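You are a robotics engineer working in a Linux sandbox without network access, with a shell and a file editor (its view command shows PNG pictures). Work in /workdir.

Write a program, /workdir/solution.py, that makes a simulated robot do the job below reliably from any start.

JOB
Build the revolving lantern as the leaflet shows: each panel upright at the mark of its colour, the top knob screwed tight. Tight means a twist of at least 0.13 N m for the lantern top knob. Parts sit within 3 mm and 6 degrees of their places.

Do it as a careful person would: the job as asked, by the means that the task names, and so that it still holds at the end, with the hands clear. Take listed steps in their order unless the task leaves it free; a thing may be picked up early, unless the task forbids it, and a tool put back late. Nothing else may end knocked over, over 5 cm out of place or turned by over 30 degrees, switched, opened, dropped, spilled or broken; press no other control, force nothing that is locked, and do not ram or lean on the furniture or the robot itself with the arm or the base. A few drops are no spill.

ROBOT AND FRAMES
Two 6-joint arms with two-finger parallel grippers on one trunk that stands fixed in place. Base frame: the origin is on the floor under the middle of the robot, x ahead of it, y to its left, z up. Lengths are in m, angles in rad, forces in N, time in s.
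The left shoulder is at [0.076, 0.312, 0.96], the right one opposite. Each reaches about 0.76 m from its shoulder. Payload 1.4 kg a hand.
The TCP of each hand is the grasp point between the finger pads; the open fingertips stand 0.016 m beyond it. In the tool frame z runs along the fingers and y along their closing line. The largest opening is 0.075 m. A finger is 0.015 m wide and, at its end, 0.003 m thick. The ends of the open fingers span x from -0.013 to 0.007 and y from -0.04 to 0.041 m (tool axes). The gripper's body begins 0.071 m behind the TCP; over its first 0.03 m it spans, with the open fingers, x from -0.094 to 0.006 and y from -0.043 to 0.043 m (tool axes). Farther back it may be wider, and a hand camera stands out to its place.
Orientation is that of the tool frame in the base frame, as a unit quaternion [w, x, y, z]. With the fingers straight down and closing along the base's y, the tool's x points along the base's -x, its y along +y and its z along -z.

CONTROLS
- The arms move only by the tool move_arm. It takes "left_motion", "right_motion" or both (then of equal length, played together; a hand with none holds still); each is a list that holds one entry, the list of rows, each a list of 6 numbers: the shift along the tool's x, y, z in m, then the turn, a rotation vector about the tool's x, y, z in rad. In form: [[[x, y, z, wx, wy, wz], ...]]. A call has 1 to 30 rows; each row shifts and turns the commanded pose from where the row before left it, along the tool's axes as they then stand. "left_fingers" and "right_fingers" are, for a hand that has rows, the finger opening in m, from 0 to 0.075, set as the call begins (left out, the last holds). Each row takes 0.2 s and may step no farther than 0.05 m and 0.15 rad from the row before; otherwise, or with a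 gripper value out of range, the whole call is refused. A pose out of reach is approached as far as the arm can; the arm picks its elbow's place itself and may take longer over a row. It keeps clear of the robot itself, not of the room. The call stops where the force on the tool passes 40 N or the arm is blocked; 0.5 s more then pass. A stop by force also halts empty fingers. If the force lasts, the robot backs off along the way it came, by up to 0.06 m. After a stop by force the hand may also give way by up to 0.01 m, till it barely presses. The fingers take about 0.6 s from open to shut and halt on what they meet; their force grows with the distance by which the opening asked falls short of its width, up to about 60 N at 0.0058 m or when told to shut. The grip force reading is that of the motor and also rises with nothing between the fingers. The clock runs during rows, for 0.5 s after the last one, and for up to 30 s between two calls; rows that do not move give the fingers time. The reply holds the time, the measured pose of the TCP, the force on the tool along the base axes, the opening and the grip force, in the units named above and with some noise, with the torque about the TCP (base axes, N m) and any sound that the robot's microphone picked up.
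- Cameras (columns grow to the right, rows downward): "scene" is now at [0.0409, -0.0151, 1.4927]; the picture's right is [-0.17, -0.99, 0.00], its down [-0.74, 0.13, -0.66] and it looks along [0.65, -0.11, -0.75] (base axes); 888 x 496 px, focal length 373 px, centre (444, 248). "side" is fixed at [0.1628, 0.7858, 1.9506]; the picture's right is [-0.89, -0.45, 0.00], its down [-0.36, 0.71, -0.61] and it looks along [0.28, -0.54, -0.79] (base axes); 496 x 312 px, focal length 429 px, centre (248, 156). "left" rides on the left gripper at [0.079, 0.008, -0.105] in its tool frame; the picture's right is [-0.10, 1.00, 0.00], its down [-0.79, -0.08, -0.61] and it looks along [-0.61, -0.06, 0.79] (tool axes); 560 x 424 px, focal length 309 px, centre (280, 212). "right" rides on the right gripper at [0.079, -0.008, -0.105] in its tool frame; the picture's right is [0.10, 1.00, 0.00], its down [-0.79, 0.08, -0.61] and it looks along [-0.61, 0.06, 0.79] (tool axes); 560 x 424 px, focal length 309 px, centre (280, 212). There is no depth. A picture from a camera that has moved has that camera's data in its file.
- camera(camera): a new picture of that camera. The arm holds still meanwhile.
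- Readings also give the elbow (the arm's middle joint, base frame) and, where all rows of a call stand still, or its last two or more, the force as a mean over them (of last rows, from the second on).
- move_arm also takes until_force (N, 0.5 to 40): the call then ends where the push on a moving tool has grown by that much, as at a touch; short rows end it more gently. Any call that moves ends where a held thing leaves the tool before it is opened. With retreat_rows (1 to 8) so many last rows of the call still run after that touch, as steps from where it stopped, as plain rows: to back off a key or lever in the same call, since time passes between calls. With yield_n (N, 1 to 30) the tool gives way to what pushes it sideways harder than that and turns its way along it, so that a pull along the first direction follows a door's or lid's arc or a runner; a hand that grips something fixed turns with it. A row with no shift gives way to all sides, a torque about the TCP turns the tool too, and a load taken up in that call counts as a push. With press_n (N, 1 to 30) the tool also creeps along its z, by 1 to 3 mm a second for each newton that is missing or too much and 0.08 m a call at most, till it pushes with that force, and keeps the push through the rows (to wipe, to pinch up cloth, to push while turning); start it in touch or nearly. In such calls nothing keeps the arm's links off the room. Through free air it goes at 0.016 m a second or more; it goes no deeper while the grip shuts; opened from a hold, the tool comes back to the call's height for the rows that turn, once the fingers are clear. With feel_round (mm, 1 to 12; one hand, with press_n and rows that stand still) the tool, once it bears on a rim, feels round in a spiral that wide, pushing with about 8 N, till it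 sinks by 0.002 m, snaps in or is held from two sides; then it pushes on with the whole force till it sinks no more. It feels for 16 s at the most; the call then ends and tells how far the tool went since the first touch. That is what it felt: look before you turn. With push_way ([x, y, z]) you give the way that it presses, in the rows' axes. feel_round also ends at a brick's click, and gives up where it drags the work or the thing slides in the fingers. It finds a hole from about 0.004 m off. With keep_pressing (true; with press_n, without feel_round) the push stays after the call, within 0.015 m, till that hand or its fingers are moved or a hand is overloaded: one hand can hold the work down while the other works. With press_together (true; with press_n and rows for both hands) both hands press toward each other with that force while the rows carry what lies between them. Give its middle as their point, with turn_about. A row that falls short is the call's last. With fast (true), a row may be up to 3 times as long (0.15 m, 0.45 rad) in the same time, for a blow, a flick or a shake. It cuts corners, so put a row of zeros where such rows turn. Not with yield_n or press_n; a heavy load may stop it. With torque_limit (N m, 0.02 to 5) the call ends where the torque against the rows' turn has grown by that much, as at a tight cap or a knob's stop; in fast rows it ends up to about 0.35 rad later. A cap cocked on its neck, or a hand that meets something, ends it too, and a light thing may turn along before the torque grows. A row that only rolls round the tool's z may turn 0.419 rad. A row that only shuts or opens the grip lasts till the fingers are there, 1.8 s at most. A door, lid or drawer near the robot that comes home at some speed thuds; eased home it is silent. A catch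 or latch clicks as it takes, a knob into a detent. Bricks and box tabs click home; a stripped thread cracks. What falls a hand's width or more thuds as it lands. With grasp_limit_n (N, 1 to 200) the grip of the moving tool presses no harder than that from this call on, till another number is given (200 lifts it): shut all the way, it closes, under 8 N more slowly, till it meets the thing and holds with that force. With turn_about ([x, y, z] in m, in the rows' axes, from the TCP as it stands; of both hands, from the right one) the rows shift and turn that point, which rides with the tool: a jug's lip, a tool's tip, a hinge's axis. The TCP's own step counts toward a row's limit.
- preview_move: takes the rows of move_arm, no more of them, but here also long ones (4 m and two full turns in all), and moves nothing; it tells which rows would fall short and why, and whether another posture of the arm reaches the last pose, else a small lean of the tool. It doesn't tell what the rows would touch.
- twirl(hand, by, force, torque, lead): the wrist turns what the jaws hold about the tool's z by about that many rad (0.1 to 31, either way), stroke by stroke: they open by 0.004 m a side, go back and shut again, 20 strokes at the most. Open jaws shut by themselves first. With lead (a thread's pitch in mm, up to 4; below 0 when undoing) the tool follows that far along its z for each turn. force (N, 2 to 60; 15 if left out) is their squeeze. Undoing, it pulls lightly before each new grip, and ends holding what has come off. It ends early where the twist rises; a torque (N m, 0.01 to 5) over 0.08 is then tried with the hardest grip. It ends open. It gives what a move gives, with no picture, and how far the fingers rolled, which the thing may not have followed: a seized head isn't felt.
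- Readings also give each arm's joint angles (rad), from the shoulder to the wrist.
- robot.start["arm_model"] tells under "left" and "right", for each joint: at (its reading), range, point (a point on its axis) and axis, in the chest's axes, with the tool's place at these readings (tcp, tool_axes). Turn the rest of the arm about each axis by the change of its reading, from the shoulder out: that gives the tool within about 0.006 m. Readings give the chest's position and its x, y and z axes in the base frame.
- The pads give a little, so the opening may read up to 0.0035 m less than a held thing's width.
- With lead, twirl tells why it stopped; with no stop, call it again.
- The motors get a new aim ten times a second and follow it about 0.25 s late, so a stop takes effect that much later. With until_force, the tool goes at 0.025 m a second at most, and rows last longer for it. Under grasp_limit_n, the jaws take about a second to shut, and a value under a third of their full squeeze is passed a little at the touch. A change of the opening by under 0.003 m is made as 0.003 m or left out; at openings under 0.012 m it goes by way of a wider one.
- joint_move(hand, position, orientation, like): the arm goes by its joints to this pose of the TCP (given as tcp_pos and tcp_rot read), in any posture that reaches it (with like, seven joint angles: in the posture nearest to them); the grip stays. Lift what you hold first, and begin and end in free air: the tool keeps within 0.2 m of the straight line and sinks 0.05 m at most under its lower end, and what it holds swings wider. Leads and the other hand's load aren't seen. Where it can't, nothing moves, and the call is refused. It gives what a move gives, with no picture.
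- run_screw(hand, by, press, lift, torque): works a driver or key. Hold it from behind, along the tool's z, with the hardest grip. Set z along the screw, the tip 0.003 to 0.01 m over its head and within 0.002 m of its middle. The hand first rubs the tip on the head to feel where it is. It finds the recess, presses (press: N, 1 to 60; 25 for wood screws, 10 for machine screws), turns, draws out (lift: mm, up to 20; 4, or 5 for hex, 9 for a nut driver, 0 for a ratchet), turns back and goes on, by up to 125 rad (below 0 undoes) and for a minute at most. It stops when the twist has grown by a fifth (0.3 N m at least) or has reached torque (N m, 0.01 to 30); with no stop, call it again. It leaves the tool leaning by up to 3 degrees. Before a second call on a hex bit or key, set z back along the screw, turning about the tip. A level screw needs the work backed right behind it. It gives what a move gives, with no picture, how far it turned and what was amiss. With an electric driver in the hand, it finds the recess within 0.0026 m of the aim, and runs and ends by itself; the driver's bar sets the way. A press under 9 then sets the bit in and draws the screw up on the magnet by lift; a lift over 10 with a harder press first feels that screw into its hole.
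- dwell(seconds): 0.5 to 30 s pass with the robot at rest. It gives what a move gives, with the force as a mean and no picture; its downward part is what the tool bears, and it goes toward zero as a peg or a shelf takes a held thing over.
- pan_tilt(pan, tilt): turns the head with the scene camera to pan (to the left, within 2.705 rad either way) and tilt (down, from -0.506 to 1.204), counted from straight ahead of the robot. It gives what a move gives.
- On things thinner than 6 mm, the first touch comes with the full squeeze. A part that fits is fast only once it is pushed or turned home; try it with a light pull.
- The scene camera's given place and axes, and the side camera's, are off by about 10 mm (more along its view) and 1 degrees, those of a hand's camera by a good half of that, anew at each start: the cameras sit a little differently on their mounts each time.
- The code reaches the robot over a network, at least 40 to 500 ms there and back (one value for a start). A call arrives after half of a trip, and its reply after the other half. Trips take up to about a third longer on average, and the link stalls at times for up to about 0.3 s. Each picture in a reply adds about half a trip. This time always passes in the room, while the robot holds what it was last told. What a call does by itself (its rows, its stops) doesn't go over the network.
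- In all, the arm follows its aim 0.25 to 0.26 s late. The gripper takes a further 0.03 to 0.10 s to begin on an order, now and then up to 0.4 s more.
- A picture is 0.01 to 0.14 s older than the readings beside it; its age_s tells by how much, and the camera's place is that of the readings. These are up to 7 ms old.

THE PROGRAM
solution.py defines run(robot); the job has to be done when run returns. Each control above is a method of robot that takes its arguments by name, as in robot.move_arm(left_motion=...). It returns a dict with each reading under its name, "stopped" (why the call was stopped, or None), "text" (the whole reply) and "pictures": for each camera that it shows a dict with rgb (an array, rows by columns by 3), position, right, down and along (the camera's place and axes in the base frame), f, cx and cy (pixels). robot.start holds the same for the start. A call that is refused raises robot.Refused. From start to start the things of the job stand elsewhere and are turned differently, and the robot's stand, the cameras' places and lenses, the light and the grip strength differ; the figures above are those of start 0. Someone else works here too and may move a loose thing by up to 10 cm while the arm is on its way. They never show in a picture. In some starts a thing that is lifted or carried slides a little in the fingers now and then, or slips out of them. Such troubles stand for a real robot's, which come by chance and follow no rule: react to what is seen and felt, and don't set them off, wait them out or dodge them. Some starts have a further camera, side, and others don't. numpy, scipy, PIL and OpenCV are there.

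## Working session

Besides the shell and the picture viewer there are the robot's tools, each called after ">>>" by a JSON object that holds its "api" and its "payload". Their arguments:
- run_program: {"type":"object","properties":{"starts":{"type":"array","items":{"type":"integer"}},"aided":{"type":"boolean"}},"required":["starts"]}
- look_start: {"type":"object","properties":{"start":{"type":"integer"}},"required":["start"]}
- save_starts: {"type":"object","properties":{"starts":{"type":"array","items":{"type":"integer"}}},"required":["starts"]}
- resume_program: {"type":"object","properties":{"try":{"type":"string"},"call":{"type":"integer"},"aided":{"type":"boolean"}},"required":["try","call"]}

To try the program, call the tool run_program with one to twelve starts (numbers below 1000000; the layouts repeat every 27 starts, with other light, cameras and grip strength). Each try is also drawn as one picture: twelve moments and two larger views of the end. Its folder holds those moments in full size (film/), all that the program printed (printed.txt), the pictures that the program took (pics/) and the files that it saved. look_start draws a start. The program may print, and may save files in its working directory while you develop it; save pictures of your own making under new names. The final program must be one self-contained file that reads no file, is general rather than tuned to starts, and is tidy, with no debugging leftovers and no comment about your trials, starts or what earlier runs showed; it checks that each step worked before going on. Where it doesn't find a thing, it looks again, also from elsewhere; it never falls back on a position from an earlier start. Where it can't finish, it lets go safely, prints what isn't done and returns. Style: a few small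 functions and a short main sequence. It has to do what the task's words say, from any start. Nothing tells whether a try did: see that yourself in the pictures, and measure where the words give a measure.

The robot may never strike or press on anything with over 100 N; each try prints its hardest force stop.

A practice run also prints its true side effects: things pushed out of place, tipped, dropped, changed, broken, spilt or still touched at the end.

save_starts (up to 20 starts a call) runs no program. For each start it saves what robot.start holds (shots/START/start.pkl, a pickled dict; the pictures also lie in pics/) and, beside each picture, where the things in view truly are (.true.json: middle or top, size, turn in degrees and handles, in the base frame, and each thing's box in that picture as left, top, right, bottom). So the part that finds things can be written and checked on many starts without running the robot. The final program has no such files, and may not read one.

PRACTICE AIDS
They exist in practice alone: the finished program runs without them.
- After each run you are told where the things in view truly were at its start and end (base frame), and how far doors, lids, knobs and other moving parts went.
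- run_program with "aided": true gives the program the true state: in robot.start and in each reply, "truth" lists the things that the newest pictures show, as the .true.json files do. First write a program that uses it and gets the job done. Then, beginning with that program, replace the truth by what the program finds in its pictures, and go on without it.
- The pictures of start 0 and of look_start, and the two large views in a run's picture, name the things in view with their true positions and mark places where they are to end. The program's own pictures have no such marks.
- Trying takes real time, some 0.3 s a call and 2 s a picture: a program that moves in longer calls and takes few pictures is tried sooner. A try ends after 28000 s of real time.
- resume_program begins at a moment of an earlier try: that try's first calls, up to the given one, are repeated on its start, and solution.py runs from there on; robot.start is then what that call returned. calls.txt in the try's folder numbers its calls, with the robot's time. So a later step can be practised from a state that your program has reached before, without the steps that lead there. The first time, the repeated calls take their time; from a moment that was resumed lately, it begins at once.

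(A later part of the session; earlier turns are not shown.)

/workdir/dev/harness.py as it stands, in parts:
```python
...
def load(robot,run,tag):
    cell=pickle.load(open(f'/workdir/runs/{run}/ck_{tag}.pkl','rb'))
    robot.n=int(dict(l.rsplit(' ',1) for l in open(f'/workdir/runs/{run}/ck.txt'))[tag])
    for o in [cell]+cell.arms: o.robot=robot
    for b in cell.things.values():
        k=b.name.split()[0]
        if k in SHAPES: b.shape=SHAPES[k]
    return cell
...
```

```bash
cd /workdir; for d in runs/028_start44 runs/029_start35 runs/029_start44 runs/029_start30; do echo "#### $d"; tail -45 $d/printed.txt | cut -c1-170; done
```

```text
#### runs/028_start44
calibration 3.7 [array([ 0.3,  1. , -0.4,  0.6, -0.1,  1.7]), array([-0.4, -0. ,  0.4,  0.3, -0.4, -0.8])] [ 0.498 -0.051  0.74 ] -111.30880645452277
head [ 8.9  7.5 -3.1  0.4  0.2  1. ]
 inspect stand True 0.95 [ 3.6 -1.1 -6.3  0.8 -0.3 -0.5]
 inspect rack True 0.9 [-2.4 -7.6 -3.8  0.1  0.2  0. ]
 inspect roof True 0.97 [ 2.9  4.2 -6.6  0.5 -0.7 -0.3]
 inspect drum True 0.94 [-0.2 -0.4 -1.  -0.2 -0.2 -3.8]
 inspect light True 0.96 [-0.9  2.9 -7.6  0.  -0.1 -0.7]
 inspect knob True 0.87 [  1.2  -1.4   1.6 -20.6   0.3  -0.1]
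head [  0.5 -11.   -2.6  -0.9  -0.1  -0.1]
== survey: call 51, 159 s, cpu 38
 [base 0.89/224 3] [stand 0.90/263 2] [rack 0.75/268 1] [roof 0.98/121 3] [drum 0.93/40 3] [light 0.89/13 2] [knob 0.80/15 5]
shift rack by yellow [11.3 38.4 -0.3  0.   0.  -0. ] 0
 reach yellow right tilt 15 change [-0.4 -0.9  0.2  4.5  0.2 -1.6] 0.89
 inspect rack True 0.87 [-2.3  1.1 -4.6  0.3  0.9 -0.1]
shift rack by yellow [ 9.1 30.  -0.   0.  -0.  -0. ] 0
 reach yellow right tilt 10 change [-0.3 -2.8 -0.4  0.5  0.3  0.2] 0.9
 inspect rack True 0.92 [ 1.3 -0.8 -4.6  1.3  1.  -0.2]
shift rack by yellow [ 7.9 27.  -0.5  0.  -0.  -0. ] 0
 reach yellow right tilt 10 change [-1.1 -0.1 -0.6  4.1  0.4 -1.3] 0.88
 inspect rack True 0.78 [-3.2 14.5 -4.9  0.9  0.5  0.1]
regrasp knob right 5 5 lean 90 [ 0.36 -0.24] False
 reach knob right tilt 5 change [-0.6 -2.  -0.2 -0.1  0.2  1.4] 0.78
 inspect knob True 0.7 [-3.4 -2.1 -1.4  1.7  0.8 -0. ]
regrasp knob right 20 49 lean 20 [ 0.45 -0.26] False
 reach knob right tilt 20 change [ 0.7  2.1 -3.5  0.2 -0.2 -0.5] 0.8
 inspect knob True 0.63 [   2.4    1.1   -3.2  -20.7   12.6 -117.5]
shift base by base [  64.2 -112.3    0.     0.     0.    16.3] 0.01
 reach base right tilt 25 change [-1.4 -1.3  0.7  0.  -0.2  0. ] 0.92
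 inspect base True 0.89 [-3.4  5.2 -0.1  0.   0.4 -8.5]
Trying again: the light is out of reach.
 [base 0.94/231 4] [stand 0.90/263 2] [rack 0.73/273 3] [roof 0.98/121 3] [drum 0.94/40 3] [light 0.89/13 2] [knob 0.86/14 2]
shift base by base [-0.4 -8.5  0.1 -0.1 -0.4  9.3] 0.01
 reach base right tilt 15 change [ 0.4  0.2  0.3  0.1 -0.  -0.1] 0.91
 inspect base True 0.91 [ 0.   0.8 -0.2  0.1  0.4 -1.2]
Trying again: the light is out of reach.
 [base 0.93/232 3] [stand 0.90/262 2] [rack 0.72/273 3] [roof 0.98/121 3] [drum 0.94/40 3] [light 0.89/13 2] [knob 0.86/14 2]
Trying again: the light is out of reach.
 [base 0.93/232 3] [stand 0.90/262 2] [rack 0.72/273 3] [roof 0.98/121 3] [drum 0.94/40 3] [light 0.89/13 2] [knob 0.85/14 2]
Trying again: the light is out of reach.
 [base 0.92/232 3] [stand 0.90/263 2] [rack 0.73/273 3] [roof 0.98/121 3] [drum 0.93/40 3] [light 0.91/13 2] [knob 0.85/14 2]
Trying again: the light is out of reach.
  TRUE base [0.371, -0.078, 0.83] -97.0 0 [  0. 180.]
FAILED light
#### runs/029_start35
 more 580 [  0.2   0.9 188.6] roll -1.705 lag 0.026 F [-0.3 -1.6  2.1] T [-0.08  0.16  0.19] Troll 0.12 w 0.0246 58.1 | 
 more 581 [ -0.6   0.5 188.6] roll -1.682 lag 0.032 F [-1.5 -1.5  1.7] T [-0.03  0.1   0.25] Troll 0.16 w 0.0246 57.6 | 
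 more 582 [ -0.4   0.3 188.5] roll -1.644 lag 0.025 F [-2.  -1.4  1.8] T [-0.02 -0.02  0.19] Troll 0.09 w 0.0246 58.1 | 
   seen True 0.94 knob 0.61 z 168.3 [ 0.3448 -0.0338] 74.1 TRUE ([0.346, -0.044, 0.83], 72.0, 0) (-171.0, 168.0, 184.0, 201.0)
 more 584 [  0.2   0.9 188.5] roll -1.632 lag 0.042 F [-2.3 -0.6  1.2] T [-0.13  0.01  0.27] Troll 0.19 w 0.0246 58.6 | 
 more 585 [ -0.3   0.3 188.6] roll -1.583 lag 0.022 F [-0.9 -0.4  1.2] T [-0.12  0.03  0.18] Troll 0.14 w 0.0246 58.4 | 
 more 586 [ -0.3   0.4 188.6] roll -1.569 lag 0.037 F [-1.5 -1.4  0.7] T [-0.08  0.04  0.29] Troll 0.20 w 0.0246 58.5 | 
   seen True 0.95 knob 0.65 z 168.3 [ 0.3448 -0.0343] 71.1 TRUE ([0.346, -0.045, 0.83], 70.0, 0) (-174.0, 168.0, 184.0, 201.0)
open 589 [  0.6   1.8 188.6] roll -1.536 lag 0.008 F [-2.  -2.8 -1.2] T [0.   0.01 0.06] Troll -0.09 w 0.0476 0.1 | 
   seen True 0.96 knob 0.65 z 168.5 [ 0.3443 -0.0342] 70.3 TRUE ([0.346, -0.044, 0.83], 69.0, 0) (-175.0, 168.0, 184.0, 201.0)
   seen True 0.92 knob 0.67 z 168.6 [ 0.3452 -0.0347] 70.5 TRUE ([0.346, -0.044, 0.83], 69.0, 0) (-175.0, 168.0, 184.0, 201.0)
shut 594 [ -0.2   0.  188.4] roll -1.902 lag -0.001 F [1.  2.7 0.3] T [-0.18  0.05 -0.06] Troll 0.07 w 0.0246 57.9 | 
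press 596 [ -0.2   0.  188. ] roll -1.902 lag 0.002 F [1.7 2.9 6.7] T [-0.47  0.19 -0.08] Troll 0.07 w 0.0246 58.2 | 
 more 597 [  0.1  -0.  187.9] roll -1.893 lag 0.026 F [0.  0.1 5.6] T [-0.2   0.1   0.19] Troll 0.19 w 0.0242 58.4 | 
 more 598 [  0.   -0.1 187.7] roll -1.882 lag 0.045 F [0.6 0.5 7.1] T [-0.04  0.06  0.34] Troll 0.37 w 0.0242 58.1 | 
 more 599 [ -0.    0.1 187.6] roll -1.859 lag 0.054 F [-1.4 -1.1  5.6] T [-0.06  0.1   0.44] Troll 0.37 w 0.0242 57.9 | 
   seen True 0.95 knob 0.70 z 168.6 [ 0.3447 -0.0342] 70.1 TRUE ([0.346, -0.044, 0.83], 69.0, 0) (-175.0, 168.0, 184.0, 201.0)
 more 601 [ -0.3  -0.2 188.3] roll -1.820 lag 0.047 F [-1.8 -0.9  4.5] T [-0.26  0.26  0.36] Troll 0.29 w 0.0242 57.7 | 
 more 602 [ -0.2  -0.3 188.3] roll -1.796 lag 0.053 F [-1.4 -1.2  6.4] T [-0.13  0.14  0.41] Troll 0.33 w 0.0242 58.0 | 
 more 604 [ -0.1   0.1 188.2] roll -1.773 lag 0.062 F [-1.1 -2.4  5.5] T [-0.03  0.02  0.55] Troll 0.43 w 0.0242 58.1 | 
   seen True 0.95 knob 0.64 z 168.6 [ 0.3447 -0.0338] 69.1 TRUE ([0.346, -0.044, 0.83], 68.0, 0) (-176.0, 168.0, 184.0, 201.0)
 more 605 [ -0.3  -0.2 188.3] roll -1.733 lag 0.054 F [-2.8 -1.3  5.8] T [-0.22  0.13  0.39] Troll 0.28 w 0.0242 58.1 | 
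 more 606 [ -0.3  -0.3 188.1] roll -1.713 lag 0.063 F [-2.8 -2.   5.8] T [-0.04 -0.05  0.52] Troll 0.38 w 0.0242 58.2 | 
 more 608 [ -0.3  -0.1 188.1] roll -1.677 lag 0.059 F [-0.5  0.9  6.2] T [-0.19  0.11  0.5 ] Troll 0.52 w 0.0246 58.2 | 
   seen True 0.95 knob 0.64 z 168.5 [ 0.3449 -0.034 ] 68.1 TRUE ([0.347, -0.045, 0.83], 67.0, 0) (-177.0, 168.0, 184.0, 201.0)
 more 609 [ -0.3   0.4 187.9] roll -1.648 lag 0.061 F [-1.5 -0.5  4.3] T [-0.32  0.22  0.4 ] Troll 0.34 w 0.0246 58.0 | 
 more 610 [ -0.9  -0.9 188. ] roll -1.611 lag 0.050 F [-0.2 -0.6  5.1] T [-0.08  0.16  0.42] Troll 0.39 w 0.0246 57.7 | 
 more 612 [ -1.1  -1.3 187.8] roll -1.589 lag 0.057 F [-1.2 -1.   4.3] T [-0.2   0.15  0.45] Troll 0.38 w 0.0246 57.9 | 
   seen True 0.96 knob 0.67 z 168.4 [ 0.3461 -0.0354] 64.6 TRUE ([0.348, -0.046, 0.83], 63.0, 0) (179.0, 168.0, 184.0, 201.0)
 more 613 [ -0.3   0.1 187.7] roll -1.558 lag 0.056 F [-1.6 -2.4  4.9] T [-0.24  0.21  0.38] Troll 0.25 w 0.0246 58.6 | 
 more 614 [ -0.5   0.  187.6] roll -1.523 lag 0.052 F [-1.1 -2.   5.2] T [-0.19  0.22  0.39] Troll 0.29 w 0.0246 58.0 | 
 more 616 [ -0.5   0.  187.5] roll -1.494 lag 0.053 F [-1.1 -1.9  4.7] T [-0.17  0.16  0.39] Troll 0.30 w 0.0246 57.6 | 
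   seen True 0.95 knob 0.67 z 168.4 [ 0.3464 -0.036 ] 63.8 TRUE ([0.348, -0.047, 0.83], 62.0, 0) (178.0, 168.0, 184.0, 201.0)
 more 617 [ -0.    0.2 187.4] roll -1.454 lag 0.043 F [0.9 0.6 7.4] T [-0.19  0.23  0.32] Troll 0.37 w 0.0246 58.0 | 
 more 618 [ -0.2   0.2 187.3] roll -1.426 lag 0.044 F [1.3 0.6 5.8] T [-0.24  0.19  0.36] Troll 0.42 w 0.0246 58.3 | 
 more 620 [ -0.1   0.4 187.2] roll -1.391 lag 0.039 F [-2.6 -1.2  5.2] T [-0.18  0.08  0.24] Troll 0.12 w 0.0246 58.1 | 
   seen True 0.95 knob 0.61 z 168.4 [ 0.3465 -0.0358] 63.7 TRUE ([0.348, -0.047, 0.83], 62.0, 0) (178.0, 168.0, 184.0, 201.0)
 more 621 [  0.    0.6 187.1] roll -1.359 lag 0.036 F [-1.7 -0.3  5. ] T [-0.2   0.14  0.23] Troll 0.16 w 0.0246 57.7 | 
 more 622 [  0.1   0.8 187. ] roll -1.331 lag 0.038 F [-2.3 -0.8  5.5] T [-0.22  0.13  0.25] Troll 0.15 w 0.0242 58.4 | 
 more 624 [  0.2   1.  187. ] roll -1.304 lag 0.040 F [-2.1 -1.8  4.6] T [-0.21  0.05  0.3 ] Troll 0.18 w 0.0242 58.1 | 
   seen True 0.95 knob 0.66 z 168.3 [ 0.3466 -0.0353] 63.6 TRUE ([0.348, -0.047, 0.83], 62.0, 0) (178.0, 168.0, 184.0, 201.0)
 more 625 [  0.4   1.1 186.9] roll -1.276 lag 0.042 F [-1.1  0.2  6.3] T [-0.2   0.07  0.25] Troll 0.21 w 0.0242 57.5 | 
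open 628 [ -0.2   1.1 188.2] roll -1.259 lag 0.022 F [1.8 3.3 1.4] T [-0.01  0.03  0.05] Troll 0.19 w 0.0472 0.0 | 
   seen True 0.91 knob 0.64 z 168.6 [ 0.3477 -0.036 ] 62.5 TRUE ([0.348, -0.046, 0.83], 61.0, 0) (177.0, 168.0, 184.0, 201.0)
   seen True 0.86 knob 0.54 z 169.0 [ 0.3465 -0.0356] 62.7 TRUE ([0.348, -0.046, 0.83], 61.0, 0) (177.0, 168.0, 184.0, 201.0)
#### runs/029_start44
  poke 120 [ -0.3  -0.7 123.5] 6 [ -0.1  -0.7 114.6  -0.1   0.1  -0. ]
  sight 0.9 0.8 slid [-0.5  0.   0.2 -0.2  0.2  0. ] base [ 0.3 -0.1  0.1] miss [-0.6 -0.6 96.4 -0.2  0.3 -0.1] []
  down [ 0.1 -0.3  0.5 -0.1  0.4 -0.2]
  sight 0.87 0.88 slid [-0.5 -0.6  0.7 -0.6 -0.5 -1.4] base [-1.5 -3.2  1.4] miss [-1.7  0.7 -0.7 -0.5  0.6  1.4] []
  TRUE base [0.385, -0.089, 0.83] -101.0 0 [  0. 180.]
  TRUE yellow [55.  0.] 90.0 0 [ 24. 143.]
== yellow: call 432, 894 s, cpu 155
 [base 0.87/373 3] [stand 0.94/77 4] [rack 0.83/182 6] [roof 0.99/121 1] [knob 0.89/16 3]
 reach blue right tilt 40 change [-1.4 -0.2 -0.3 -0.4 -0.1  0.4] 0.94
  sight 0.85 0.82 slid [ 1.5 -0.  -0.8 -0.1  0.6 -0.1] base [-0.2  7.4  1.7] miss [  9.   -0.1 149.2   0.7   0.1   1. ] []
  sight 0.84 0.82 slid [-0.3  0.   0.  -0.1  0.1  0. ] base [0.7 1.2 0.4] miss [  1.4  -1.5 141.9  -0.2  -0.    0.3] []
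  sight 0.86 0.79 slid [ 0.  -0.  -0.1  0.  -0.  -0. ] base [-0.2  0.4 -0.1] miss [ -0.4  -0.7 143.   -0.3   0.1   0.2] []
  poke 134 [  0.3  -0.2 139.3] 3.5 [  0.3   0.3 129.8   0.3  -0.1   0. ]
  sight 0.85 0.87 slid [-0.2  0.1  0.4 -0.2  0.   0. ] base [-1.3 -0.7 -0.2] miss [ -1.    0.5 126.2   1.   -0.1  -0.9] []
  sight 0.87 0.83 slid [-0.3 -0.1  0.7  0.4  0.2  0.1] base [ 0.3  1.2 -0.6] miss [ -0.6  -1.2 127.2  -0.2   0.2  -0.1] []
  poke 120 [ -0.3   0.8 124.2] 6 [  0.6   0.2 112.9   0.   -0.1  -0. ]
  sight 0.85 0.89 slid [ 0.2 -0.  -0.6 -0.  -0.  -0. ] base [-0.6 -0.6 -0.1] miss [-0.7  0.2 93.3 -0.1 -0.3  0.1] []
  down [ 1.2 -0.2  0.4 -0.1 -0.2  0.1]
  sight 0.88 0.94 slid [ 0.7 -1.   0.6 -0.1 -0.2 -0. ] base [-0.8 -4.   1. ] miss [-1.  -0.6  0.2 -0.2  0.1  0. ] []
  TRUE base [0.385, -0.089, 0.83] -101.0 0 [  0. 180.]
  TRUE blue [-57.   0.] 90.0 0 [ 24. 143.]
== blue: call 491, 997 s, cpu 177
 [base 0.86/395 3] [stand 0.94/77 4] [rack 0.89/130 6] [roof 0.99/121 1] [knob 0.90/16 3]
 reach red right tilt 45 change [-1.6  0.4 -1.  -0.3 -0.1  0.5] 0.87
  sight 0.89 0.89 slid [ 3.2  0.1 -1.8  0.2 -0.7 -0.1] base [-5.1 -1.6 -2.1] miss [  1.4  -0.7 157.5  -0.9  -1.2   0.6] []
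  sight 0.87 0.85 slid [ 0.4 -0.1 -0.5 -0.   0.1 -0. ] base [-0.1  1.4  0.8] miss [ -1.3  -1.8 140.3  -0.1   0.2   0.7] []
  sight 0.87 0.86 slid [-0.1  0.  -0.2 -0.1 -0.2  0. ] base [ 1.3 -0.7  0.2] miss [ -0.6   0.1 141.5   0.3   0.1   0.1] []
  poke 134 [ -0.3   0.  139.2] 6 [ -0.3   0.5 129.2   0.2   0.   -0.2]
  sight 0.85 0.86 slid [ 0.2 -0.  -0.  -0.   0.2  0. ] base [-0.4  1.  -0.2] miss [ -1.2  -0.3 128.   -0.4   0.3   0.2] []
  poke 120 [  0.2   0.7 123.2] 8.5 [  0.6   0.7 112.1  -0.    0.   -0.1]
  sight 0.89 0.92 slid [ 0.1  0.   0.2 -0.2  0.4  0. ] base [-3.2 -1.3 -1.1] miss [-0.2  0.4 97.3  0.9 -0.  -1.2] []
  down [-0.  -1.3  1.1  0.1 -0.3 -0.3]
  sight 0.9 0.92 slid [-0.2 -1.1  1.5 -0.   0.   0.8] base [ 2.8 -1.1 -0. ] miss [-0.6  1.  -0.4  0.  -0.  -0.8] []
  TRUE base [0.385, -0.089, 0.83] -101.0 0 [  0. 180.]
  TRUE red [ -1. -56.] 179.0 0 [ 24. 143.]
== red: call 546, 1091 s, cpu 190
 [base 0.82/383 5] [stand 0.94/77 4] [rack 0.96/77 11] [roof 0.99/121 1] [knob 0.89/16 3]
 reach roof left tilt 40 change [ 3.5  1.8  4.4 -0.1  0.1 -0.1] 0.96
Trying again: the left arm finds no free way.
Trying again: the left arm finds no free way.
Trying again: the left arm finds no free way.
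Trying again: the left arm finds no free way.
Trying again: the left arm finds no free way.
  TRUE base [0.385, -0.089, 0.83] -101.0 0 [  0. 180.]
FAILED roof
#### runs/029_start30
 more 549 [  0.5   0.3 188.3] roll -1.792 lag 0.034 F [-2.3 -2.1  0.1] T [ 0.02 -0.24  0.17] Troll 0.04 w 0.0241 56.9 | 
 more 550 [  0.6  -0.2 188.3] roll -1.755 lag 0.028 F [-1.5 -2.6  0.2] T [ 0.03 -0.11  0.2 ] Troll 0.07 w 0.0241 56.9 | 
 more 552 [  0.8  -0.5 188.5] roll -1.726 lag 0.032 F [-1.  -1.7  1.1] T [-0.08  0.11  0.18] Troll 0.09 w 0.0241 57.4 | 
   seen True 0.93 knob 0.77 z 168.5 [ 0.3774 -0.0655] 165.4 TRUE ([0.378, -0.055, 0.83], 168.0, 0) (43.0, 168.0, 184.0, 201.0)
 more 554 [  0.3   0.  188.4] roll -1.704 lag 0.041 F [-1.2 -1.9  1.3] T [-0.02  0.07  0.24] Troll 0.14 w 0.0241 57.0 | 
 more 555 [  0.2  -0.2 188.3] roll -1.672 lag 0.038 F [-2.6 -1.8  0. ] T [-0.1   0.03  0.24] Troll 0.10 w 0.0241 57.3 | 
 more 556 [ -0.3  -0.6 188.4] roll -1.651 lag 0.047 F [-1.3 -2.2  0. ] T [-0.07  0.01  0.23] Troll 0.12 w 0.0241 56.6 | 
   seen True 0.94 knob 0.73 z 168.4 [ 0.3788 -0.0645] 161.4 TRUE ([0.379, -0.055, 0.83], 164.0, 0) (39.0, 168.0, 184.0, 201.0)
open 559 [  0.2   0.2 188.8] roll -1.627 lag 0.024 F [-1.3 -1.1 -0.9] T [ 0.02 -0.01  0.08] Troll 0.01 w 0.0473 0.1 | 
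   seen True 0.94 knob 0.73 z 168.5 [ 0.3788 -0.0648] 160.7 TRUE ([0.379, -0.054, 0.83], 163.0, 0) (38.0, 168.0, 184.0, 201.0)
   seen True 0.92 knob 0.79 z 168.5 [ 0.3786 -0.0642] 160.9 TRUE ([0.379, -0.054, 0.83], 163.0, 0) (38.0, 168.0, 184.0, 201.0)
shut 566 [  0.    0.4 187.7] roll -1.886 lag 0.009 F [-1.  -0.5 -0.1] T [ 0.09 -0.09  0.04] Troll -0.00 w 0.0241 57.0 | 
press 568 [  0.1   0.1 186.6] roll -1.887 lag 0.012 F [0.5 3.1 7.4] T [-0.19  0.2   0.01] Troll 0.14 w 0.0238 57.4 | 
 more 569 [  0.2   0.3 186.5] roll -1.880 lag 0.036 F [-3.2 -2.3  4.8] T [-0.05  0.05  0.19] Troll 0.03 w 0.0238 56.9 | 
 more 570 [  0.2   0.3 186.4] roll -1.862 lag 0.050 F [-2.5 -3.5  3.4] T [-0.03  0.06  0.33] Troll 0.14 w 0.0238 56.4 | 
 more 572 [  0.5  -0.2 186.2] roll -1.836 lag 0.056 F [-5.9 -7.   2.5] T [ 0.25 -0.11  0.34] Troll -0.06 w 0.0238 57.1 | 
   seen True 0.92 knob 0.80 z 168.5 [ 0.3787 -0.0642] 160.5 TRUE ([0.38, -0.054, 0.83], 163.0, 0) (38.0, 168.0, 184.0, 201.0)
 more 574 [  0.5   0.2 187.9] roll -1.803 lag 0.053 F [-2.4 -2.7  4.3] T [-0.17  0.11  0.3 ] Troll 0.14 w 0.0238 56.3 | 
 more 575 [  0.4   0.2 187.9] roll -1.777 lag 0.059 F [-1.6 -0.4  5. ] T [-0.14  0.08  0.34] Troll 0.28 w 0.0238 57.0 | 
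 more 576 [  0.3   0.1 187.8] roll -1.748 lag 0.061 F [-3.4 -2.4  3.8] T [-0.15  0.11  0.36] Troll 0.19 w 0.0238 56.7 | 
   seen True 0.93 knob 0.72 z 168.4 [ 0.3789 -0.0641] 160.2 TRUE ([0.38, -0.054, 0.83], 163.0, 0) (38.0, 168.0, 184.0, 201.0)
 more 578 [  0.6  -0.1 187.4] roll -1.715 lag 0.059 F [-2.1 -1.2  4.2] T [-0.16  0.04  0.36] Troll 0.26 w 0.0241 57.2 | 
 more 579 [  0.6   0.1 187.2] roll -1.680 lag 0.054 F [-2.9 -1.6  4.2] T [-0.06  0.02  0.4 ] Troll 0.26 w 0.0241 57.2 | 
 more 580 [  0.2  -0.2 187.1] roll -1.652 lag 0.058 F [-3.4 -2.2  3.7] T [-0.06 -0.02  0.43] Troll 0.26 w 0.0241 57.0 | 
   seen True 0.94 knob 0.77 z 168.4 [ 0.379  -0.0642] 159.6 TRUE ([0.38, -0.054, 0.83], 162.0, 0) (37.0, 168.0, 184.0, 201.0)
 more 582 [  0.3  -0.3 187.5] roll -1.618 lag 0.055 F [-1.6 -0.7  4.1] T [-0.18  0.18  0.36] Troll 0.29 w 0.0241 57.0 | 
 more 583 [ -0.3  -1.1 187.3] roll -1.597 lag 0.064 F [-1.3 -1.3  5.4] T [-0.18  0.13  0.33] Troll 0.25 w 0.0241 57.1 | 
 more 584 [ -0.8  -1.4 187. ] roll -1.566 lag 0.062 F [-1.8 -0.8  3.8] T [-0.25  0.1   0.36] Troll 0.28 w 0.0241 57.0 | 
   seen True 0.94 knob 0.76 z 168.3 [ 0.3817 -0.0626] 157.2 TRUE ([0.383, -0.053, 0.83], 160.0, 0) (35.0, 168.0, 184.0, 201.0)
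 more 586 [  0.7  -0.1 187. ] roll -1.543 lag 0.069 F [-1.6 -2.9  4. ] T [-0.19  0.13  0.44] Troll 0.30 w 0.0241 57.6 | 
 more 587 [  0.1  -0.4 187.2] roll -1.508 lag 0.064 F [-2.4 -1.5  3.2] T [-0.15  0.1   0.39] Troll 0.27 w 0.0241 56.5 | 
 more 589 [  0.2  -0.1 187.3] roll -1.483 lag 0.067 F [-2.6 -2.   3.8] T [-0.21  0.07  0.4 ] Troll 0.26 w 0.0241 57.1 | 
   seen True 0.96 knob 0.74 z 168.3 [ 0.3836 -0.0627] 154.2 TRUE ([0.384, -0.053, 0.83], 157.0, 1) (32.0, 168.0, 185.0, 201.0)
 more 590 [  0.5  -0.3 187. ] roll -1.454 lag 0.067 F [-2.3 -1.2  3.9] T [-0.17  0.11  0.41] Troll 0.30 w 0.0241 57.2 | 
 more 592 [  0.1  -0.5 187.1] roll -1.424 lag 0.066 F [-1.2 -1.2  3.8] T [-0.17  0.08  0.44] Troll 0.37 w 0.0245 56.7 | 
 more 593 [ -0.1  -0.5 187.1] roll -1.390 lag 0.063 F [-3.6 -1.8  3.2] T [-0.13  0.11  0.4 ] Troll 0.22 w 0.0245 57.0 | 
   seen True 0.94 knob 0.74 z 168.3 [ 0.3855 -0.0625] 150.5 TRUE ([0.385, -0.053, 0.83], 153.0, 1) (28.0, 168.0, 185.0, 201.0)
 more 595 [  0.8   0.1 186.9] roll -1.367 lag 0.069 F [0.5 0.8 5.5] T [-0.19  0.17  0.48] Troll 0.52 w 0.0245 56.8 | 
 more 596 [  0.8   0.2 186.9] roll -1.338 lag 0.069 F [-1.   0.6  4.9] T [-0.3   0.07  0.39] Troll 0.36 w 0.0245 56.7 | 
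 more 597 [  0.9   0.4 186.7] roll -1.308 lag 0.069 F [-0.8 -1.5  3.2] T [-0.21  0.07  0.42] Troll 0.36 w 0.0245 56.6 | 
   seen True 0.91 knob 0.72 z 168.2 [ 0.3854 -0.0626] 149.7 TRUE ([0.385, -0.053, 0.83], 152.0, 1) (27.0, 168.0, 185.0, 201.0)
 more 599 [  0.5  -0.  186.7] roll -1.276 lag 0.064 F [-2.3 -0.4  4. ] T [-0.23  0.08  0.42] Troll 0.32 w 0.0245 57.5 | 
open 602 [  0.6   1.6 189.7] roll -1.242 lag 0.024 F [-1.7 -2.2 -0.9] T [-0.05 -0.09  0.07] Troll -0.04 w 0.0466 0.0 | 
   seen True 0.89 knob 0.72 z 168.4 [ 0.3841 -0.064 ] 147.2 TRUE ([0.385, -0.053, 0.83], 150.0, 0) (25.0, 168.0, 184.0, 201.0)
   seen True 0.86 knob 0.59 z 168.8 [ 0.3849 -0.0636] 147.4 TRUE ([0.385, -0.053, 0.83], 150.0, 0) (25.0, 168.0, 184.0, 201.0)
```

```bash
cd /workdir; for d in runs/029_start35 runs/029_start30 runs/028_start35 runs/028_start33 runs/028_start36; do echo "#### $d"; grep -n "TRUE" $d/printed.txt | grep -v "post\|drum\|light\|green\|yellow\|blue\|red" | tail -70 | head -34 | cut -c1-170; done
```

```text
#### runs/029_start35
36:   seen True 0.93 knob 0.67 z 174.0 [ 0.3467 -0.034 ] 87.7 TRUE ([0.346, -0.043, 0.83], 86.0, 0) (83.0, 174.0, 190.0, 207.0)
38:   seen True 0.96 knob 0.67 z 174.0 [ 0.3465 -0.0348] 87.6 TRUE ([0.346, -0.043, 0.83], 86.0, 0) (46.0, 174.0, 190.0, 207.0)
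40:   seen True 0.92 knob 0.66 z 174.0 [ 0.3467 -0.0347] 87.7 TRUE ([0.346, -0.043, 0.83], 86.0, 0) (9.0, 173.0, 190.0, 206.0)
42:   seen True 0.92 knob 0.72 z 174.0 [ 0.3459 -0.035 ] 87.8 TRUE ([0.346, -0.043, 0.83], 86.0, 0) (-28.0, 173.0, 190.0, 206.0)
44:   seen True 0.91 knob 0.71 z 174.0 [ 0.3447 -0.0326] 87.9 TRUE ([0.346, -0.043, 0.83], 86.0, 0) (-28.0, 173.0, 190.0, 206.0)
47:   seen True 0.92 knob 0.68 z 173.9 [ 0.347  -0.0341] 87.7 TRUE ([0.346, -0.044, 0.83], 86.0, 0) (-140.0, 173.0, 190.0, 206.0)
49:   seen True 0.95 knob 0.69 z 173.7 [ 0.3452 -0.0344] 87.7 TRUE ([0.346, -0.043, 0.83], 86.0, 0) (100.0, 173.0, 189.0, 206.0)
51:   seen True 0.92 knob 0.66 z 173.5 [ 0.3445 -0.0328] 88.0 TRUE ([0.346, -0.044, 0.83], 86.0, 0) (100.0, 173.0, 189.0, 206.0)
54:   seen True 0.91 knob 0.63 z 173.3 [ 0.3468 -0.0334] 87.7 TRUE ([0.346, -0.044, 0.83], 86.0, 0) (-12.0, 172.0, 189.0, 205.0)
56:   seen True 0.94 knob 0.68 z 173.0 [ 0.3456 -0.0356] 87.6 TRUE ([0.346, -0.044, 0.83], 86.0, 0) (-132.0, 172.0, 189.0, 205.0)
58:   seen True 0.93 knob 0.69 z 172.9 [ 0.3451 -0.0334] 87.8 TRUE ([0.346, -0.044, 0.83], 86.0, 0) (-132.0, 172.0, 189.0, 205.0)
61:   seen True 0.92 knob 0.70 z 172.8 [ 0.3459 -0.0343] 87.6 TRUE ([0.346, -0.044, 0.83], 86.0, 0) (116.0, 172.0, 188.0, 205.0)
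63:   seen True 0.93 knob 0.67 z 172.4 [ 0.3459 -0.0365] 87.6 TRUE ([0.346, -0.044, 0.83], 86.0, 0) (-3.0, 171.0, 188.0, 204.0)
65:   seen True 0.92 knob 0.68 z 172.3 [ 0.3451 -0.0329] 87.8 TRUE ([0.346, -0.044, 0.83], 86.0, 0) (-3.0, 171.0, 188.0, 204.0)
68:   seen True 0.91 knob 0.67 z 172.1 [ 0.3457 -0.034 ] 87.6 TRUE ([0.346, -0.044, 0.83], 86.0, 0) (-115.0, 171.0, 188.0, 204.0)
70:   seen True 0.93 knob 0.58 z 171.9 [ 0.3453 -0.035 ] 87.7 TRUE ([0.346, -0.044, 0.83], 86.0, 0) (126.0, 171.0, 187.0, 204.0)
72:   seen True 0.92 knob 0.68 z 171.7 [ 0.344  -0.0319] 88.0 TRUE ([0.346, -0.044, 0.83], 86.0, 0) (126.0, 171.0, 187.0, 204.0)
75:   seen True 0.91 knob 0.69 z 171.6 [ 0.3461 -0.0336] 87.5 TRUE ([0.346, -0.044, 0.83], 86.0, 0) (14.0, 170.0, 187.0, 203.0)
77:   seen True 0.93 knob 0.62 z 171.4 [ 0.3448 -0.035 ] 87.6 TRUE ([0.346, -0.044, 0.83], 86.0, 0) (-105.0, 170.0, 187.0, 203.0)
79:   seen True 0.93 knob 0.73 z 171.3 [ 0.345  -0.0333] 87.8 TRUE ([0.346, -0.044, 0.83], 86.0, 0) (-105.0, 170.0, 187.0, 203.0)
82:   seen True 0.95 knob 0.65 z 171.1 [ 0.3453 -0.0332] 87.6 TRUE ([0.346, -0.044, 0.83], 86.0, 0) (-141.0, 170.0, 186.0, 203.0)
84:   seen True 0.85 knob 0.71 z 170.8 [ 0.3459 -0.0326] 87.5 TRUE ([0.346, -0.044, 0.83], 86.0, 0) (174.0, 170.0, 186.0, 203.0)
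86:   seen True 0.93 knob 0.66 z 170.7 [ 0.3464 -0.0335] 87.6 TRUE ([0.346, -0.044, 0.83], 86.0, 0) (137.0, 170.0, 186.0, 203.0)
88:   seen True 0.94 knob 0.65 z 170.5 [ 0.3468 -0.0348] 87.6 TRUE ([0.346, -0.044, 0.83], 86.0, 0) (100.0, 170.0, 186.0, 203.0)
90:   seen True 0.93 knob 0.66 z 170.4 [ 0.3467 -0.0356] 87.6 TRUE ([0.346, -0.044, 0.83], 86.0, 0) (63.0, 170.0, 186.0, 203.0)
92:   seen True 0.92 knob 0.69 z 170.3 [ 0.3456 -0.0351] 87.7 TRUE ([0.346, -0.044, 0.83], 86.0, 0) (25.0, 169.0, 186.0, 202.0)
94:   seen True 0.92 knob 0.69 z 170.3 [ 0.3449 -0.033 ] 87.8 TRUE ([0.346, -0.044, 0.83], 86.0, 0) (25.0, 169.0, 186.0, 202.0)
97:   seen True 0.95 knob 0.62 z 170.1 [ 0.345  -0.0328] 87.7 TRUE ([0.346, -0.044, 0.83], 86.0, 0) (-11.0, 169.0, 186.0, 202.0)
99:   seen True 0.86 knob 0.71 z 170.0 [ 0.3462 -0.0339] 87.6 TRUE ([0.346, -0.044, 0.83], 86.0, 0) (-55.0, 169.0, 186.0, 202.0)
101:   seen True 0.93 knob 0.66 z 169.9 [ 0.3462 -0.0345] 87.5 TRUE ([0.346, -0.044, 0.83], 86.0, 0) (-92.0, 169.0, 186.0, 202.0)
103:   seen True 0.95 knob 0.62 z 169.8 [ 0.3468 -0.0348] 87.4 TRUE ([0.346, -0.044, 0.83], 86.0, 0) (-130.0, 169.0, 186.0, 202.0)
105:   seen True 0.93 knob 0.71 z 169.7 [ 0.3461 -0.036 ] 87.6 TRUE ([0.346, -0.044, 0.83], 86.0, 0) (-167.0, 169.0, 185.0, 202.0)
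107:   seen True 0.92 knob 0.67 z 169.7 [ 0.3455 -0.0355] 87.6 TRUE ([0.346, -0.044, 0.83], 86.0, 0) (156.0, 169.0, 185.0, 202.0)
109:   seen True 0.92 knob 0.63 z 169.6 [ 0.345  -0.0334] 87.6 TRUE ([0.346, -0.044, 0.83], 86.0, 0) (156.0, 169.0, 185.0, 202.0)
#### runs/029_start30
30:  TRUE base [0.38, -0.055, 0.83] 177.0 0 [  0. 180.]
31:  TRUE knob [0. 0.] -125.0 0 [174. 207.]
35:   seen True 0.91 knob 0.69 z 174.1 [ 0.379  -0.0645] 174.9 TRUE ([0.38, -0.055, 0.83], 177.0, 0) (52.0, 174.0, 190.0, 207.0)
38:   seen True 0.89 knob 0.76 z 174.0 [ 0.3797 -0.0652] 174.7 TRUE ([0.38, -0.055, 0.83], 177.0, 0) (15.0, 174.0, 190.0, 207.0)
40:   seen True 0.91 knob 0.75 z 174.0 [ 0.3795 -0.0656] 174.8 TRUE ([0.38, -0.055, 0.83], 177.0, 0) (-31.0, 174.0, 190.0, 207.0)
42:   seen True 0.94 knob 0.78 z 174.0 [ 0.3796 -0.0676] 174.7 TRUE ([0.38, -0.055, 0.83], 177.0, 0) (-68.0, 174.0, 190.0, 207.0)
44:   seen True 0.93 knob 0.65 z 173.8 [ 0.3796 -0.0673] 174.7 TRUE ([0.38, -0.055, 0.83], 177.0, 0) (-107.0, 173.0, 190.0, 207.0)
46:   seen True 0.93 knob 0.68 z 173.9 [ 0.378  -0.0677] 174.9 TRUE ([0.38, -0.055, 0.83], 177.0, 0) (-144.0, 173.0, 190.0, 206.0)
48:   seen True 0.94 knob 0.78 z 173.9 [ 0.3777 -0.0674] 174.6 TRUE ([0.38, -0.055, 0.83], 177.0, 0) (178.0, 173.0, 190.0, 206.0)
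50:   seen True 0.92 knob 0.70 z 173.8 [ 0.3799 -0.0649] 174.7 TRUE ([0.38, -0.055, 0.83], 177.0, 0) (178.0, 173.0, 190.0, 206.0)
53:   seen True 0.92 knob 0.71 z 173.8 [ 0.3798 -0.0664] 174.6 TRUE ([0.38, -0.055, 0.83], 177.0, 0) (66.0, 173.0, 189.0, 206.0)
55:   seen True 0.93 knob 0.78 z 173.6 [ 0.3781 -0.0672] 174.6 TRUE ([0.38, -0.055, 0.83], 177.0, 0) (-53.0, 173.0, 189.0, 206.0)
57:   seen True 0.92 knob 0.67 z 173.7 [ 0.3796 -0.0647] 174.6 TRUE ([0.38, -0.055, 0.83], 177.0, 0) (-53.0, 173.0, 189.0, 206.0)
60:   seen True 0.92 knob 0.78 z 173.6 [ 0.38   -0.0664] 174.1 TRUE ([0.38, -0.055, 0.83], 177.0, 0) (-165.0, 172.0, 189.0, 205.0)
62:   seen True 0.93 knob 0.76 z 173.4 [ 0.3779 -0.0679] 174.1 TRUE ([0.38, -0.055, 0.83], 177.0, 0) (74.0, 172.0, 189.0, 205.0)
64:   seen True 0.92 knob 0.63 z 173.2 [ 0.3797 -0.0654] 174.3 TRUE ([0.38, -0.055, 0.83], 177.0, 0) (74.0, 172.0, 189.0, 205.0)
67:   seen True 0.91 knob 0.76 z 173.0 [ 0.3797 -0.0669] 174.1 TRUE ([0.38, -0.055, 0.83], 177.0, 0) (-37.0, 172.0, 188.0, 205.0)
69:   seen True 0.93 knob 0.79 z 172.7 [ 0.3773 -0.0678] 174.1 TRUE ([0.38, -0.055, 0.83], 177.0, 0) (-157.0, 171.0, 188.0, 204.0)
71:   seen True 0.92 knob 0.69 z 172.7 [ 0.3796 -0.0649] 174.2 TRUE ([0.38, -0.055, 0.83], 177.0, 0) (-157.0, 171.0, 188.0, 204.0)
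74:   seen True 0.91 knob 0.75 z 172.5 [ 0.3796 -0.067 ] 174.1 TRUE ([0.38, -0.055, 0.83], 177.0, 0) (94.0, 171.0, 188.0, 204.0)
76:   seen True 0.91 knob 0.69 z 172.3 [ 0.3775 -0.0681] 174.1 TRUE ([0.38, -0.055, 0.83], 177.0, 0) (-25.0, 171.0, 187.0, 204.0)
78:   seen True 0.92 knob 0.71 z 172.1 [ 0.3779 -0.064 ] 174.3 TRUE ([0.38, -0.055, 0.83], 177.0, 0) (-25.0, 171.0, 187.0, 204.0)
81:   seen True 0.92 knob 0.70 z 171.9 [ 0.3782 -0.0656] 174.3 TRUE ([0.38, -0.055, 0.83], 176.0, 0) (-137.0, 170.0, 187.0, 203.0)
83:   seen True 0.92 knob 0.73 z 171.6 [ 0.3766 -0.0667] 174.0 TRUE ([0.38, -0.055, 0.83], 176.0, 0) (105.0, 170.0, 187.0, 203.0)
85:   seen True 0.91 knob 0.65 z 171.4 [ 0.3787 -0.0648] 174.1 TRUE ([0.38, -0.055, 0.83], 176.0, 0) (105.0, 170.0, 187.0, 203.0)
88:   seen True 0.89 knob 0.81 z 171.2 [ 0.3792 -0.0656] 174.0 TRUE ([0.38, -0.055, 0.83], 176.0, 0) (68.0, 170.0, 186.0, 203.0)
90:   seen True 0.92 knob 0.77 z 171.0 [ 0.3794 -0.0663] 174.0 TRUE ([0.38, -0.055, 0.83], 176.0, 0) (23.0, 170.0, 186.0, 203.0)
92:   seen True 0.93 knob 0.77 z 170.8 [ 0.3797 -0.0677] 173.9 TRUE ([0.38, -0.055, 0.83], 176.0, 0) (-15.0, 170.0, 186.0, 203.0)
94:   seen True 0.96 knob 0.72 z 170.6 [ 0.3785 -0.068 ] 173.8 TRUE ([0.38, -0.055, 0.83], 176.0, 0) (-52.0, 170.0, 186.0, 203.0)
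96:   seen True 0.94 knob 0.69 z 170.5 [ 0.3778 -0.0681] 174.0 TRUE ([0.38, -0.055, 0.83], 176.0, 0) (-90.0, 170.0, 186.0, 203.0)
98:   seen True 0.91 knob 0.75 z 170.4 [ 0.3779 -0.0681] 173.9 TRUE ([0.38, -0.055, 0.83], 176.0, 0) (-127.0, 169.0, 186.0, 202.0)
100:   seen True 0.94 knob 0.75 z 170.3 [ 0.3786 -0.065 ] 174.1 TRUE ([0.38, -0.055, 0.83], 176.0, 0) (-127.0, 169.0, 186.0, 202.0)
103:   seen True 0.88 knob 0.69 z 170.2 [ 0.3786 -0.0645] 174.2 TRUE ([0.38, -0.055, 0.83], 176.0, 0) (-165.0, 169.0, 186.0, 202.0)
105:   seen True 0.90 knob 0.72 z 170.0 [ 0.3793 -0.0662] 173.8 TRUE ([0.38, -0.055, 0.83], 176.0, 0) (150.0, 169.0, 186.0, 202.0)
#### runs/028_start35
25:  TRUE base [0.343, -0.042, 0.83] 86.0 0 [  0. 180.]
62:  TRUE base [0.343, -0.042, 0.83] 86.0 0 [  0. 180.]
72:  TRUE base [0.343, -0.042, 0.83] 86.0 0 [  0. 180.]
81:  TRUE base [0.343, -0.042, 0.83] 86.0 0 [  0. 180.]
90:  TRUE base [0.343, -0.042, 0.83] 86.0 0 [  0. 180.]
100:  TRUE base [0.343, -0.042, 0.83] 86.0 0 [  0. 180.]
116:  TRUE base [0.343, -0.042, 0.83] 86.0 0 [  0. 180.]
130:  TRUE base [0.343, -0.042, 0.83] 86.0 0 [  0. 180.]
143:  TRUE base [0.343, -0.042, 0.83] 86.0 0 [  0. 180.]
156:  TRUE base [0.343, -0.042, 0.83] 86.0 0 [  0. 180.]
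172:  TRUE base [0.343, -0.042, 0.83] 86.0 0 [  0. 180.]
173:  TRUE roof [ 0. -1.] 0.0 0 [144. 168.]
185:  TRUE base [0.343, -0.042, 0.83] 86.0 0 [  0. 180.]
186:  TRUE knob [0. 0.] -98.0 0 [174. 207.]
190:  TRUE base [0.343, -0.042, 0.83] 86.0 0 [  0. 180.]
191:  TRUE knob [0. 0.] -98.0 0 [174. 207.]
193:  TRUE base [0.343, -0.042, 0.83] 86.0 0 [  0. 180.]
194:  TRUE knob [0. 0.] -98.0 0 [174. 207.]
198:  TRUE base [0.343, -0.044, 0.83] 89.0 0 [  0. 180.]
199:  TRUE knob [0. 0.] -101.0 0 [174. 207.]
201:  TRUE base [0.343, -0.044, 0.83] 89.0 0 [  0. 180.]
202:  TRUE knob [0. 0.] -102.0 0 [174. 207.]
204:  TRUE base [0.343, -0.044, 0.83] 89.0 0 [  0. 180.]
205:  TRUE knob [0. 0.] -86.0 0 [174. 207.]
216:  TRUE base [0.343, -0.044, 0.83] 89.0 0 [  0. 180.]
217:  TRUE knob [0. 0.] -86.0 0 [174. 207.]
225:  TRUE base [0.343, -0.044, 0.83] 89.0 0 [  0. 180.]
226:  TRUE knob [0. 0.] -86.0 0 [174. 207.]
234:  TRUE base [0.343, -0.044, 0.83] 89.0 0 [  0. 180.]
235:  TRUE knob [0. 0.] -86.0 0 [174. 207.]
245:  TRUE base [0.343, -0.044, 0.83] 89.0 0 [  0. 180.]
246:  TRUE knob [0. 0.] -86.0 0 [174. 207.]
248:  TRUE base [0.343, -0.044, 0.83] 89.0 0 [  0. 180.]
249:  TRUE knob [0. 0.] -86.0 0 [174. 207.]
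#### runs/028_start33
28:  TRUE base [0.377, -0.061, 0.83] 175.0 0 [  0. 180.]
48:  TRUE base [0.377, -0.061, 0.83] 175.0 0 [  0. 180.]
60:  TRUE base [0.377, -0.061, 0.83] 175.0 0 [  0. 180.]
72:  TRUE base [0.377, -0.061, 0.83] 175.0 0 [  0. 180.]
82:  TRUE base [0.377, -0.061, 0.83] 175.0 0 [  0. 180.]
93:  TRUE base [0.377, -0.061, 0.83] 175.0 0 [  0. 180.]
110:  TRUE base [0.377, -0.061, 0.83] 175.0 0 [  0. 180.]
155:  TRUE base [0.377, -0.062, 0.83] 175.0 0 [  0. 180.]
#### runs/028_start36
34:  TRUE base [0.382, -0.082, 0.83] 84.0 0 [  0. 180.]
47:  TRUE base [0.382, -0.082, 0.83] 84.0 0 [  0. 180.]
61:  TRUE base [0.382, -0.082, 0.83] 84.0 0 [  0. 180.]
75:  TRUE base [0.382, -0.082, 0.83] 84.0 0 [  0. 180.]
85:  TRUE base [0.382, -0.082, 0.83] 84.0 0 [  0. 180.]
94:  TRUE base [0.382, -0.082, 0.83] 84.0 0 [  0. 180.]
110:  TRUE base [0.382, -0.082, 0.83] 84.0 0 [  0. 180.]
128:  TRUE base [0.382, -0.082, 0.83] 84.0 0 [  0. 180.]
163:  TRUE base [0.381, -0.083, 0.83] 84.0 0 [  0. 180.]
```

```bash
cd /workdir; sed -n 26,38p runs/029_start35/printed.txt | cut -c1-170; cd dev; python3 - <<'E'
import pickle,glob
for n in range(166,198):
    k=pickle.load(open(f'/workdir/runs/030_start32/v/{n:03d}.pkl','rb'))
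    t={x['name']:x for x in k['truth']}
    g=lambda n:(t[n]['centre'],t[n]['yaw'],t[n].get('foot_top_z')) if n in t else None
    print(k['label'],g('lantern top knob'),g('lantern base')[1],g('lantern roof'))
print(t['lantern top knob'])
E
ls /workdir/runs/030_start32; cat /workdir/runs/030_start32/printed.txt
```

```text
== knob: call 107, 264 s, cpu 42
 reach knob right tilt 0 change [-0.8  0.9  0.4 -0.2 -0.6 -0. ] 0.9
== round: call 113, 284 s, cpu 45
   seen True 0.92 knob 0.71 z 174.1 [ 0.3451 -0.0328] 87.8 TRUE ([0.346, -0.043, 0.83], 86.0, 0) (-158.0, 174.0, 190.0, 207.0)
shut 291 [ -0.4   0.  186. ] roll -1.898 lag 0.000 F [0.8 1.1 0.7] T [-0.12  0.   -0.03] Troll 0.03 w 0.025 12.7 | 
 seg 292 [ -1.4  -0.3 185.3] roll -1.248 lag 0.003 F [-5.5 -5.6  0.5] T [0.03 0.11 0.12] Troll -0.21 w 0.025 12.5 | 
   seen True 0.95 knob 0.66 z 174.1 [ 0.3453 -0.0332] 87.6 TRUE ([0.346, -0.043, 0.83], 86.0, 0) (165.0, 174.0, 190.0, 207.0)
 seg 295 [ -0.7   0.7 185.6] roll -0.522 lag 0.013 F [-0.1  0.  -0.3] T [-0.06  0.14  0.06] Troll 0.06 w 0.025 12.6 | 
   seen True 0.87 knob 0.88 z 174.0 [ 0.3462 -0.0333] 87.8 TRUE ([0.346, -0.043, 0.83], 86.0, 0) (121.0, 174.0, 190.0, 207.0)
 seg 297 [ -0.5   0.8 185.3] roll 0.075 lag 0.008 F [-1.9 -0.7  0.8] T [0.02 0.03 0.04] Troll 0.01 w 0.025 12.1 | 
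   seen True 0.93 knob 0.67 z 174.0 [ 0.3467 -0.034 ] 87.7 TRUE ([0.346, -0.043, 0.83], 86.0, 0) (83.0, 174.0, 190.0, 207.0)
 seg 299 [  0.3   0.5 185. ] roll 0.664 lag 0.010 F [-6.1 -2.1 -0.5] T [-0.03 -0.09 -0.02] Troll 0.07 w 0.025 13.4 | 
   seen True 0.96 knob 0.67 z 174.0 [ 0.3465 -0.0348] 87.6 TRUE ([0.346, -0.043, 0.83], 86.0, 0) (46.0, 174.0, 190.0, 207.0)
166 sight knob call 644 ([0.416, 0.085, 0.957], -170.0, [0.939, 0.974]) -4.0 ([0.418, 0.085, 0.896], 176.0, [0.884, 0.908])
167 sight knob call 644 ([0.416, 0.085, 0.957], -170.0, [0.939, 0.974]) -4.0 ([0.418, 0.085, 0.896], 176.0, [0.884, 0.908])
168 sight knob call 648 ([0.417, 0.085, 0.943], -170.0, [0.926, 0.959]) -4.0 ([0.418, 0.085, 0.896], 176.0, [0.884, 0.908])
169 sight knob call 648 ([0.417, 0.085, 0.943], -170.0, [0.926, 0.959]) -4.0 ([0.418, 0.085, 0.896], 176.0, [0.884, 0.908])
170 sight knob call 660 ([0.418, 0.086, 0.93], -170.0, [0.914, 0.947]) -4.0 ([0.418, 0.085, 0.896], 176.0, [0.884, 0.908])
171 sight knob call 660 ([0.418, 0.086, 0.93], -170.0, [0.914, 0.947]) -4.0 ([0.418, 0.085, 0.896], 176.0, [0.884, 0.908])
172 look over call 663 ([0.418, 0.086, 0.93], -170.0, [0.914, 0.947]) -4.0 ([0.418, 0.085, 0.896], 176.0, [0.884, 0.908])
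173 reach knob call 665 ([0.418, 0.086, 0.93], -170.0, [0.914, 0.947]) -4.0 ([0.418, 0.085, 0.896], 176.0, [0.884, 0.908])
174 knob gap call 670 ([0.418, 0.086, 0.93], -170.0, [0.914, 0.947]) -4.0 ([0.418, 0.085, 0.896], 176.0, [0.884, 0.908])
175 knob gap call 676 ([0.418, 0.086, 0.93], -34.0, [0.913, 0.946]) -4.0 ([0.418, 0.085, 0.896], 176.0, [0.884, 0.908])
176 knob gap call 679 ([0.418, 0.086, 0.93], -34.0, [0.913, 0.946]) -4.0 ([0.418, 0.085, 0.896], 176.0, [0.884, 0.908])
177 knob gap call 685 ([0.418, 0.086, 0.929], 102.0, [0.913, 0.946]) -4.0 ([0.418, 0.085, 0.896], 176.0, [0.884, 0.908])
178 knob gap call 688 ([0.418, 0.086, 0.929], 102.0, [0.913, 0.946]) -4.0 ([0.418, 0.085, 0.896], 176.0, [0.884, 0.908])
179 knob gap call 693 ([0.418, 0.086, 0.929], -124.0, [0.912, 0.945]) -3.0 ([0.419, 0.086, 0.896], 177.0, [0.884, 0.908])
180 knob gap call 696 ([0.418, 0.086, 0.929], -124.0, [0.912, 0.945]) -3.0 ([0.419, 0.086, 0.896], 177.0, [0.884, 0.908])
181 knob gap call 702 ([0.418, 0.086, 0.928], 11.0, [0.911, 0.944]) -4.0 ([0.418, 0.085, 0.896], 176.0, [0.884, 0.908])
182 knob gap call 705 ([0.418, 0.086, 0.928], 11.0, [0.911, 0.944]) -4.0 ([0.418, 0.085, 0.896], 176.0, [0.884, 0.908])
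183 knob gap call 710 ([0.418, 0.086, 0.927], 147.0, [0.911, 0.944]) -4.0 ([0.418, 0.086, 0.896], 176.0, [0.884, 0.908])
184 knob gap call 713 ([0.418, 0.086, 0.927], 147.0, [0.911, 0.944]) -4.0 ([0.418, 0.086, 0.896], 176.0, [0.884, 0.908])
185 knob gap call 718 ([0.418, 0.086, 0.927], -77.0, [0.91, 0.943]) -4.0 ([0.418, 0.086, 0.896], 176.0, [0.884, 0.908])
186 knob gap call 721 ([0.418, 0.086, 0.927], -77.0, [0.91, 0.943]) -4.0 ([0.418, 0.086, 0.896], 176.0, [0.884, 0.908])
187 knob gap call 726 ([0.418, 0.086, 0.926], 59.0, [0.91, 0.943]) -4.0 ([0.418, 0.086, 0.896], 176.0, [0.884, 0.908])
188 knob gap call 729 ([0.418, 0.086, 0.926], 59.0, [0.91, 0.943]) -4.0 ([0.418, 0.086, 0.896], 176.0, [0.884, 0.908])
189 knob gap call 735 ([0.418, 0.086, 0.925], -165.0, [0.909, 0.942]) -4.0 ([0.418, 0.086, 0.896], 176.0, [0.884, 0.908])
190 knob gap call 738 ([0.418, 0.086, 0.925], -165.0, [0.909, 0.942]) -4.0 ([0.418, 0.086, 0.896], 176.0, [0.884, 0.908])
191 knob gap call 743 ([0.418, 0.086, 0.925], -30.0, [0.908, 0.941]) -4.0 ([0.418, 0.086, 0.896], 176.0, [0.884, 0.908])
192 knob gap call 746 ([0.418, 0.086, 0.925], -30.0, [0.908, 0.941]) -4.0 ([0.418, 0.086, 0.896], 176.0, [0.884, 0.908])
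193 knob gap call 751 ([0.416, 0.085, 0.924], 177.0, [0.908, 0.941]) -3.0 ([0.417, 0.085, 0.896], 177.0, [0.884, 0.908])
194 knob gap call 753 ([0.416, 0.085, 0.924], 177.0, [0.908, 0.941]) -3.0 ([0.417, 0.085, 0.896], 177.0, [0.884, 0.908])
195 knob gap call 772 ([0.416, 0.085, 0.924], 170.0, [0.908, 0.941]) -3.0 ([0.417, 0.085, 0.896], 177.0, [0.884, 0.908])
196 knob gap call 777 ([0.416, 0.085, 0.924], 172.0, [0.908, 0.941]) -3.0 ([0.417, 0.085, 0.896], 177.0, [0.884, 0.908])
197 knob gap call 779 ([0.416, 0.085, 0.924], 172.0, [0.908, 0.941]) -3.0 ([0.417, 0.085, 0.896], 177.0, [0.884, 0.908])
{'name': 'lantern top knob', 'centre': [0.416, 0.085, 0.924], 'size': [0.026, 0.026, 0.033], 'yaw': 172.0, 'tilt': 0, 'foot_top_z': [0.908, 0.941]}
calls.txt
film
film.png
log.txt
pics
printed.txt
solution.py
v
views.txt
Trying again: a post leans.
The lantern is built and its knob is tight.
```

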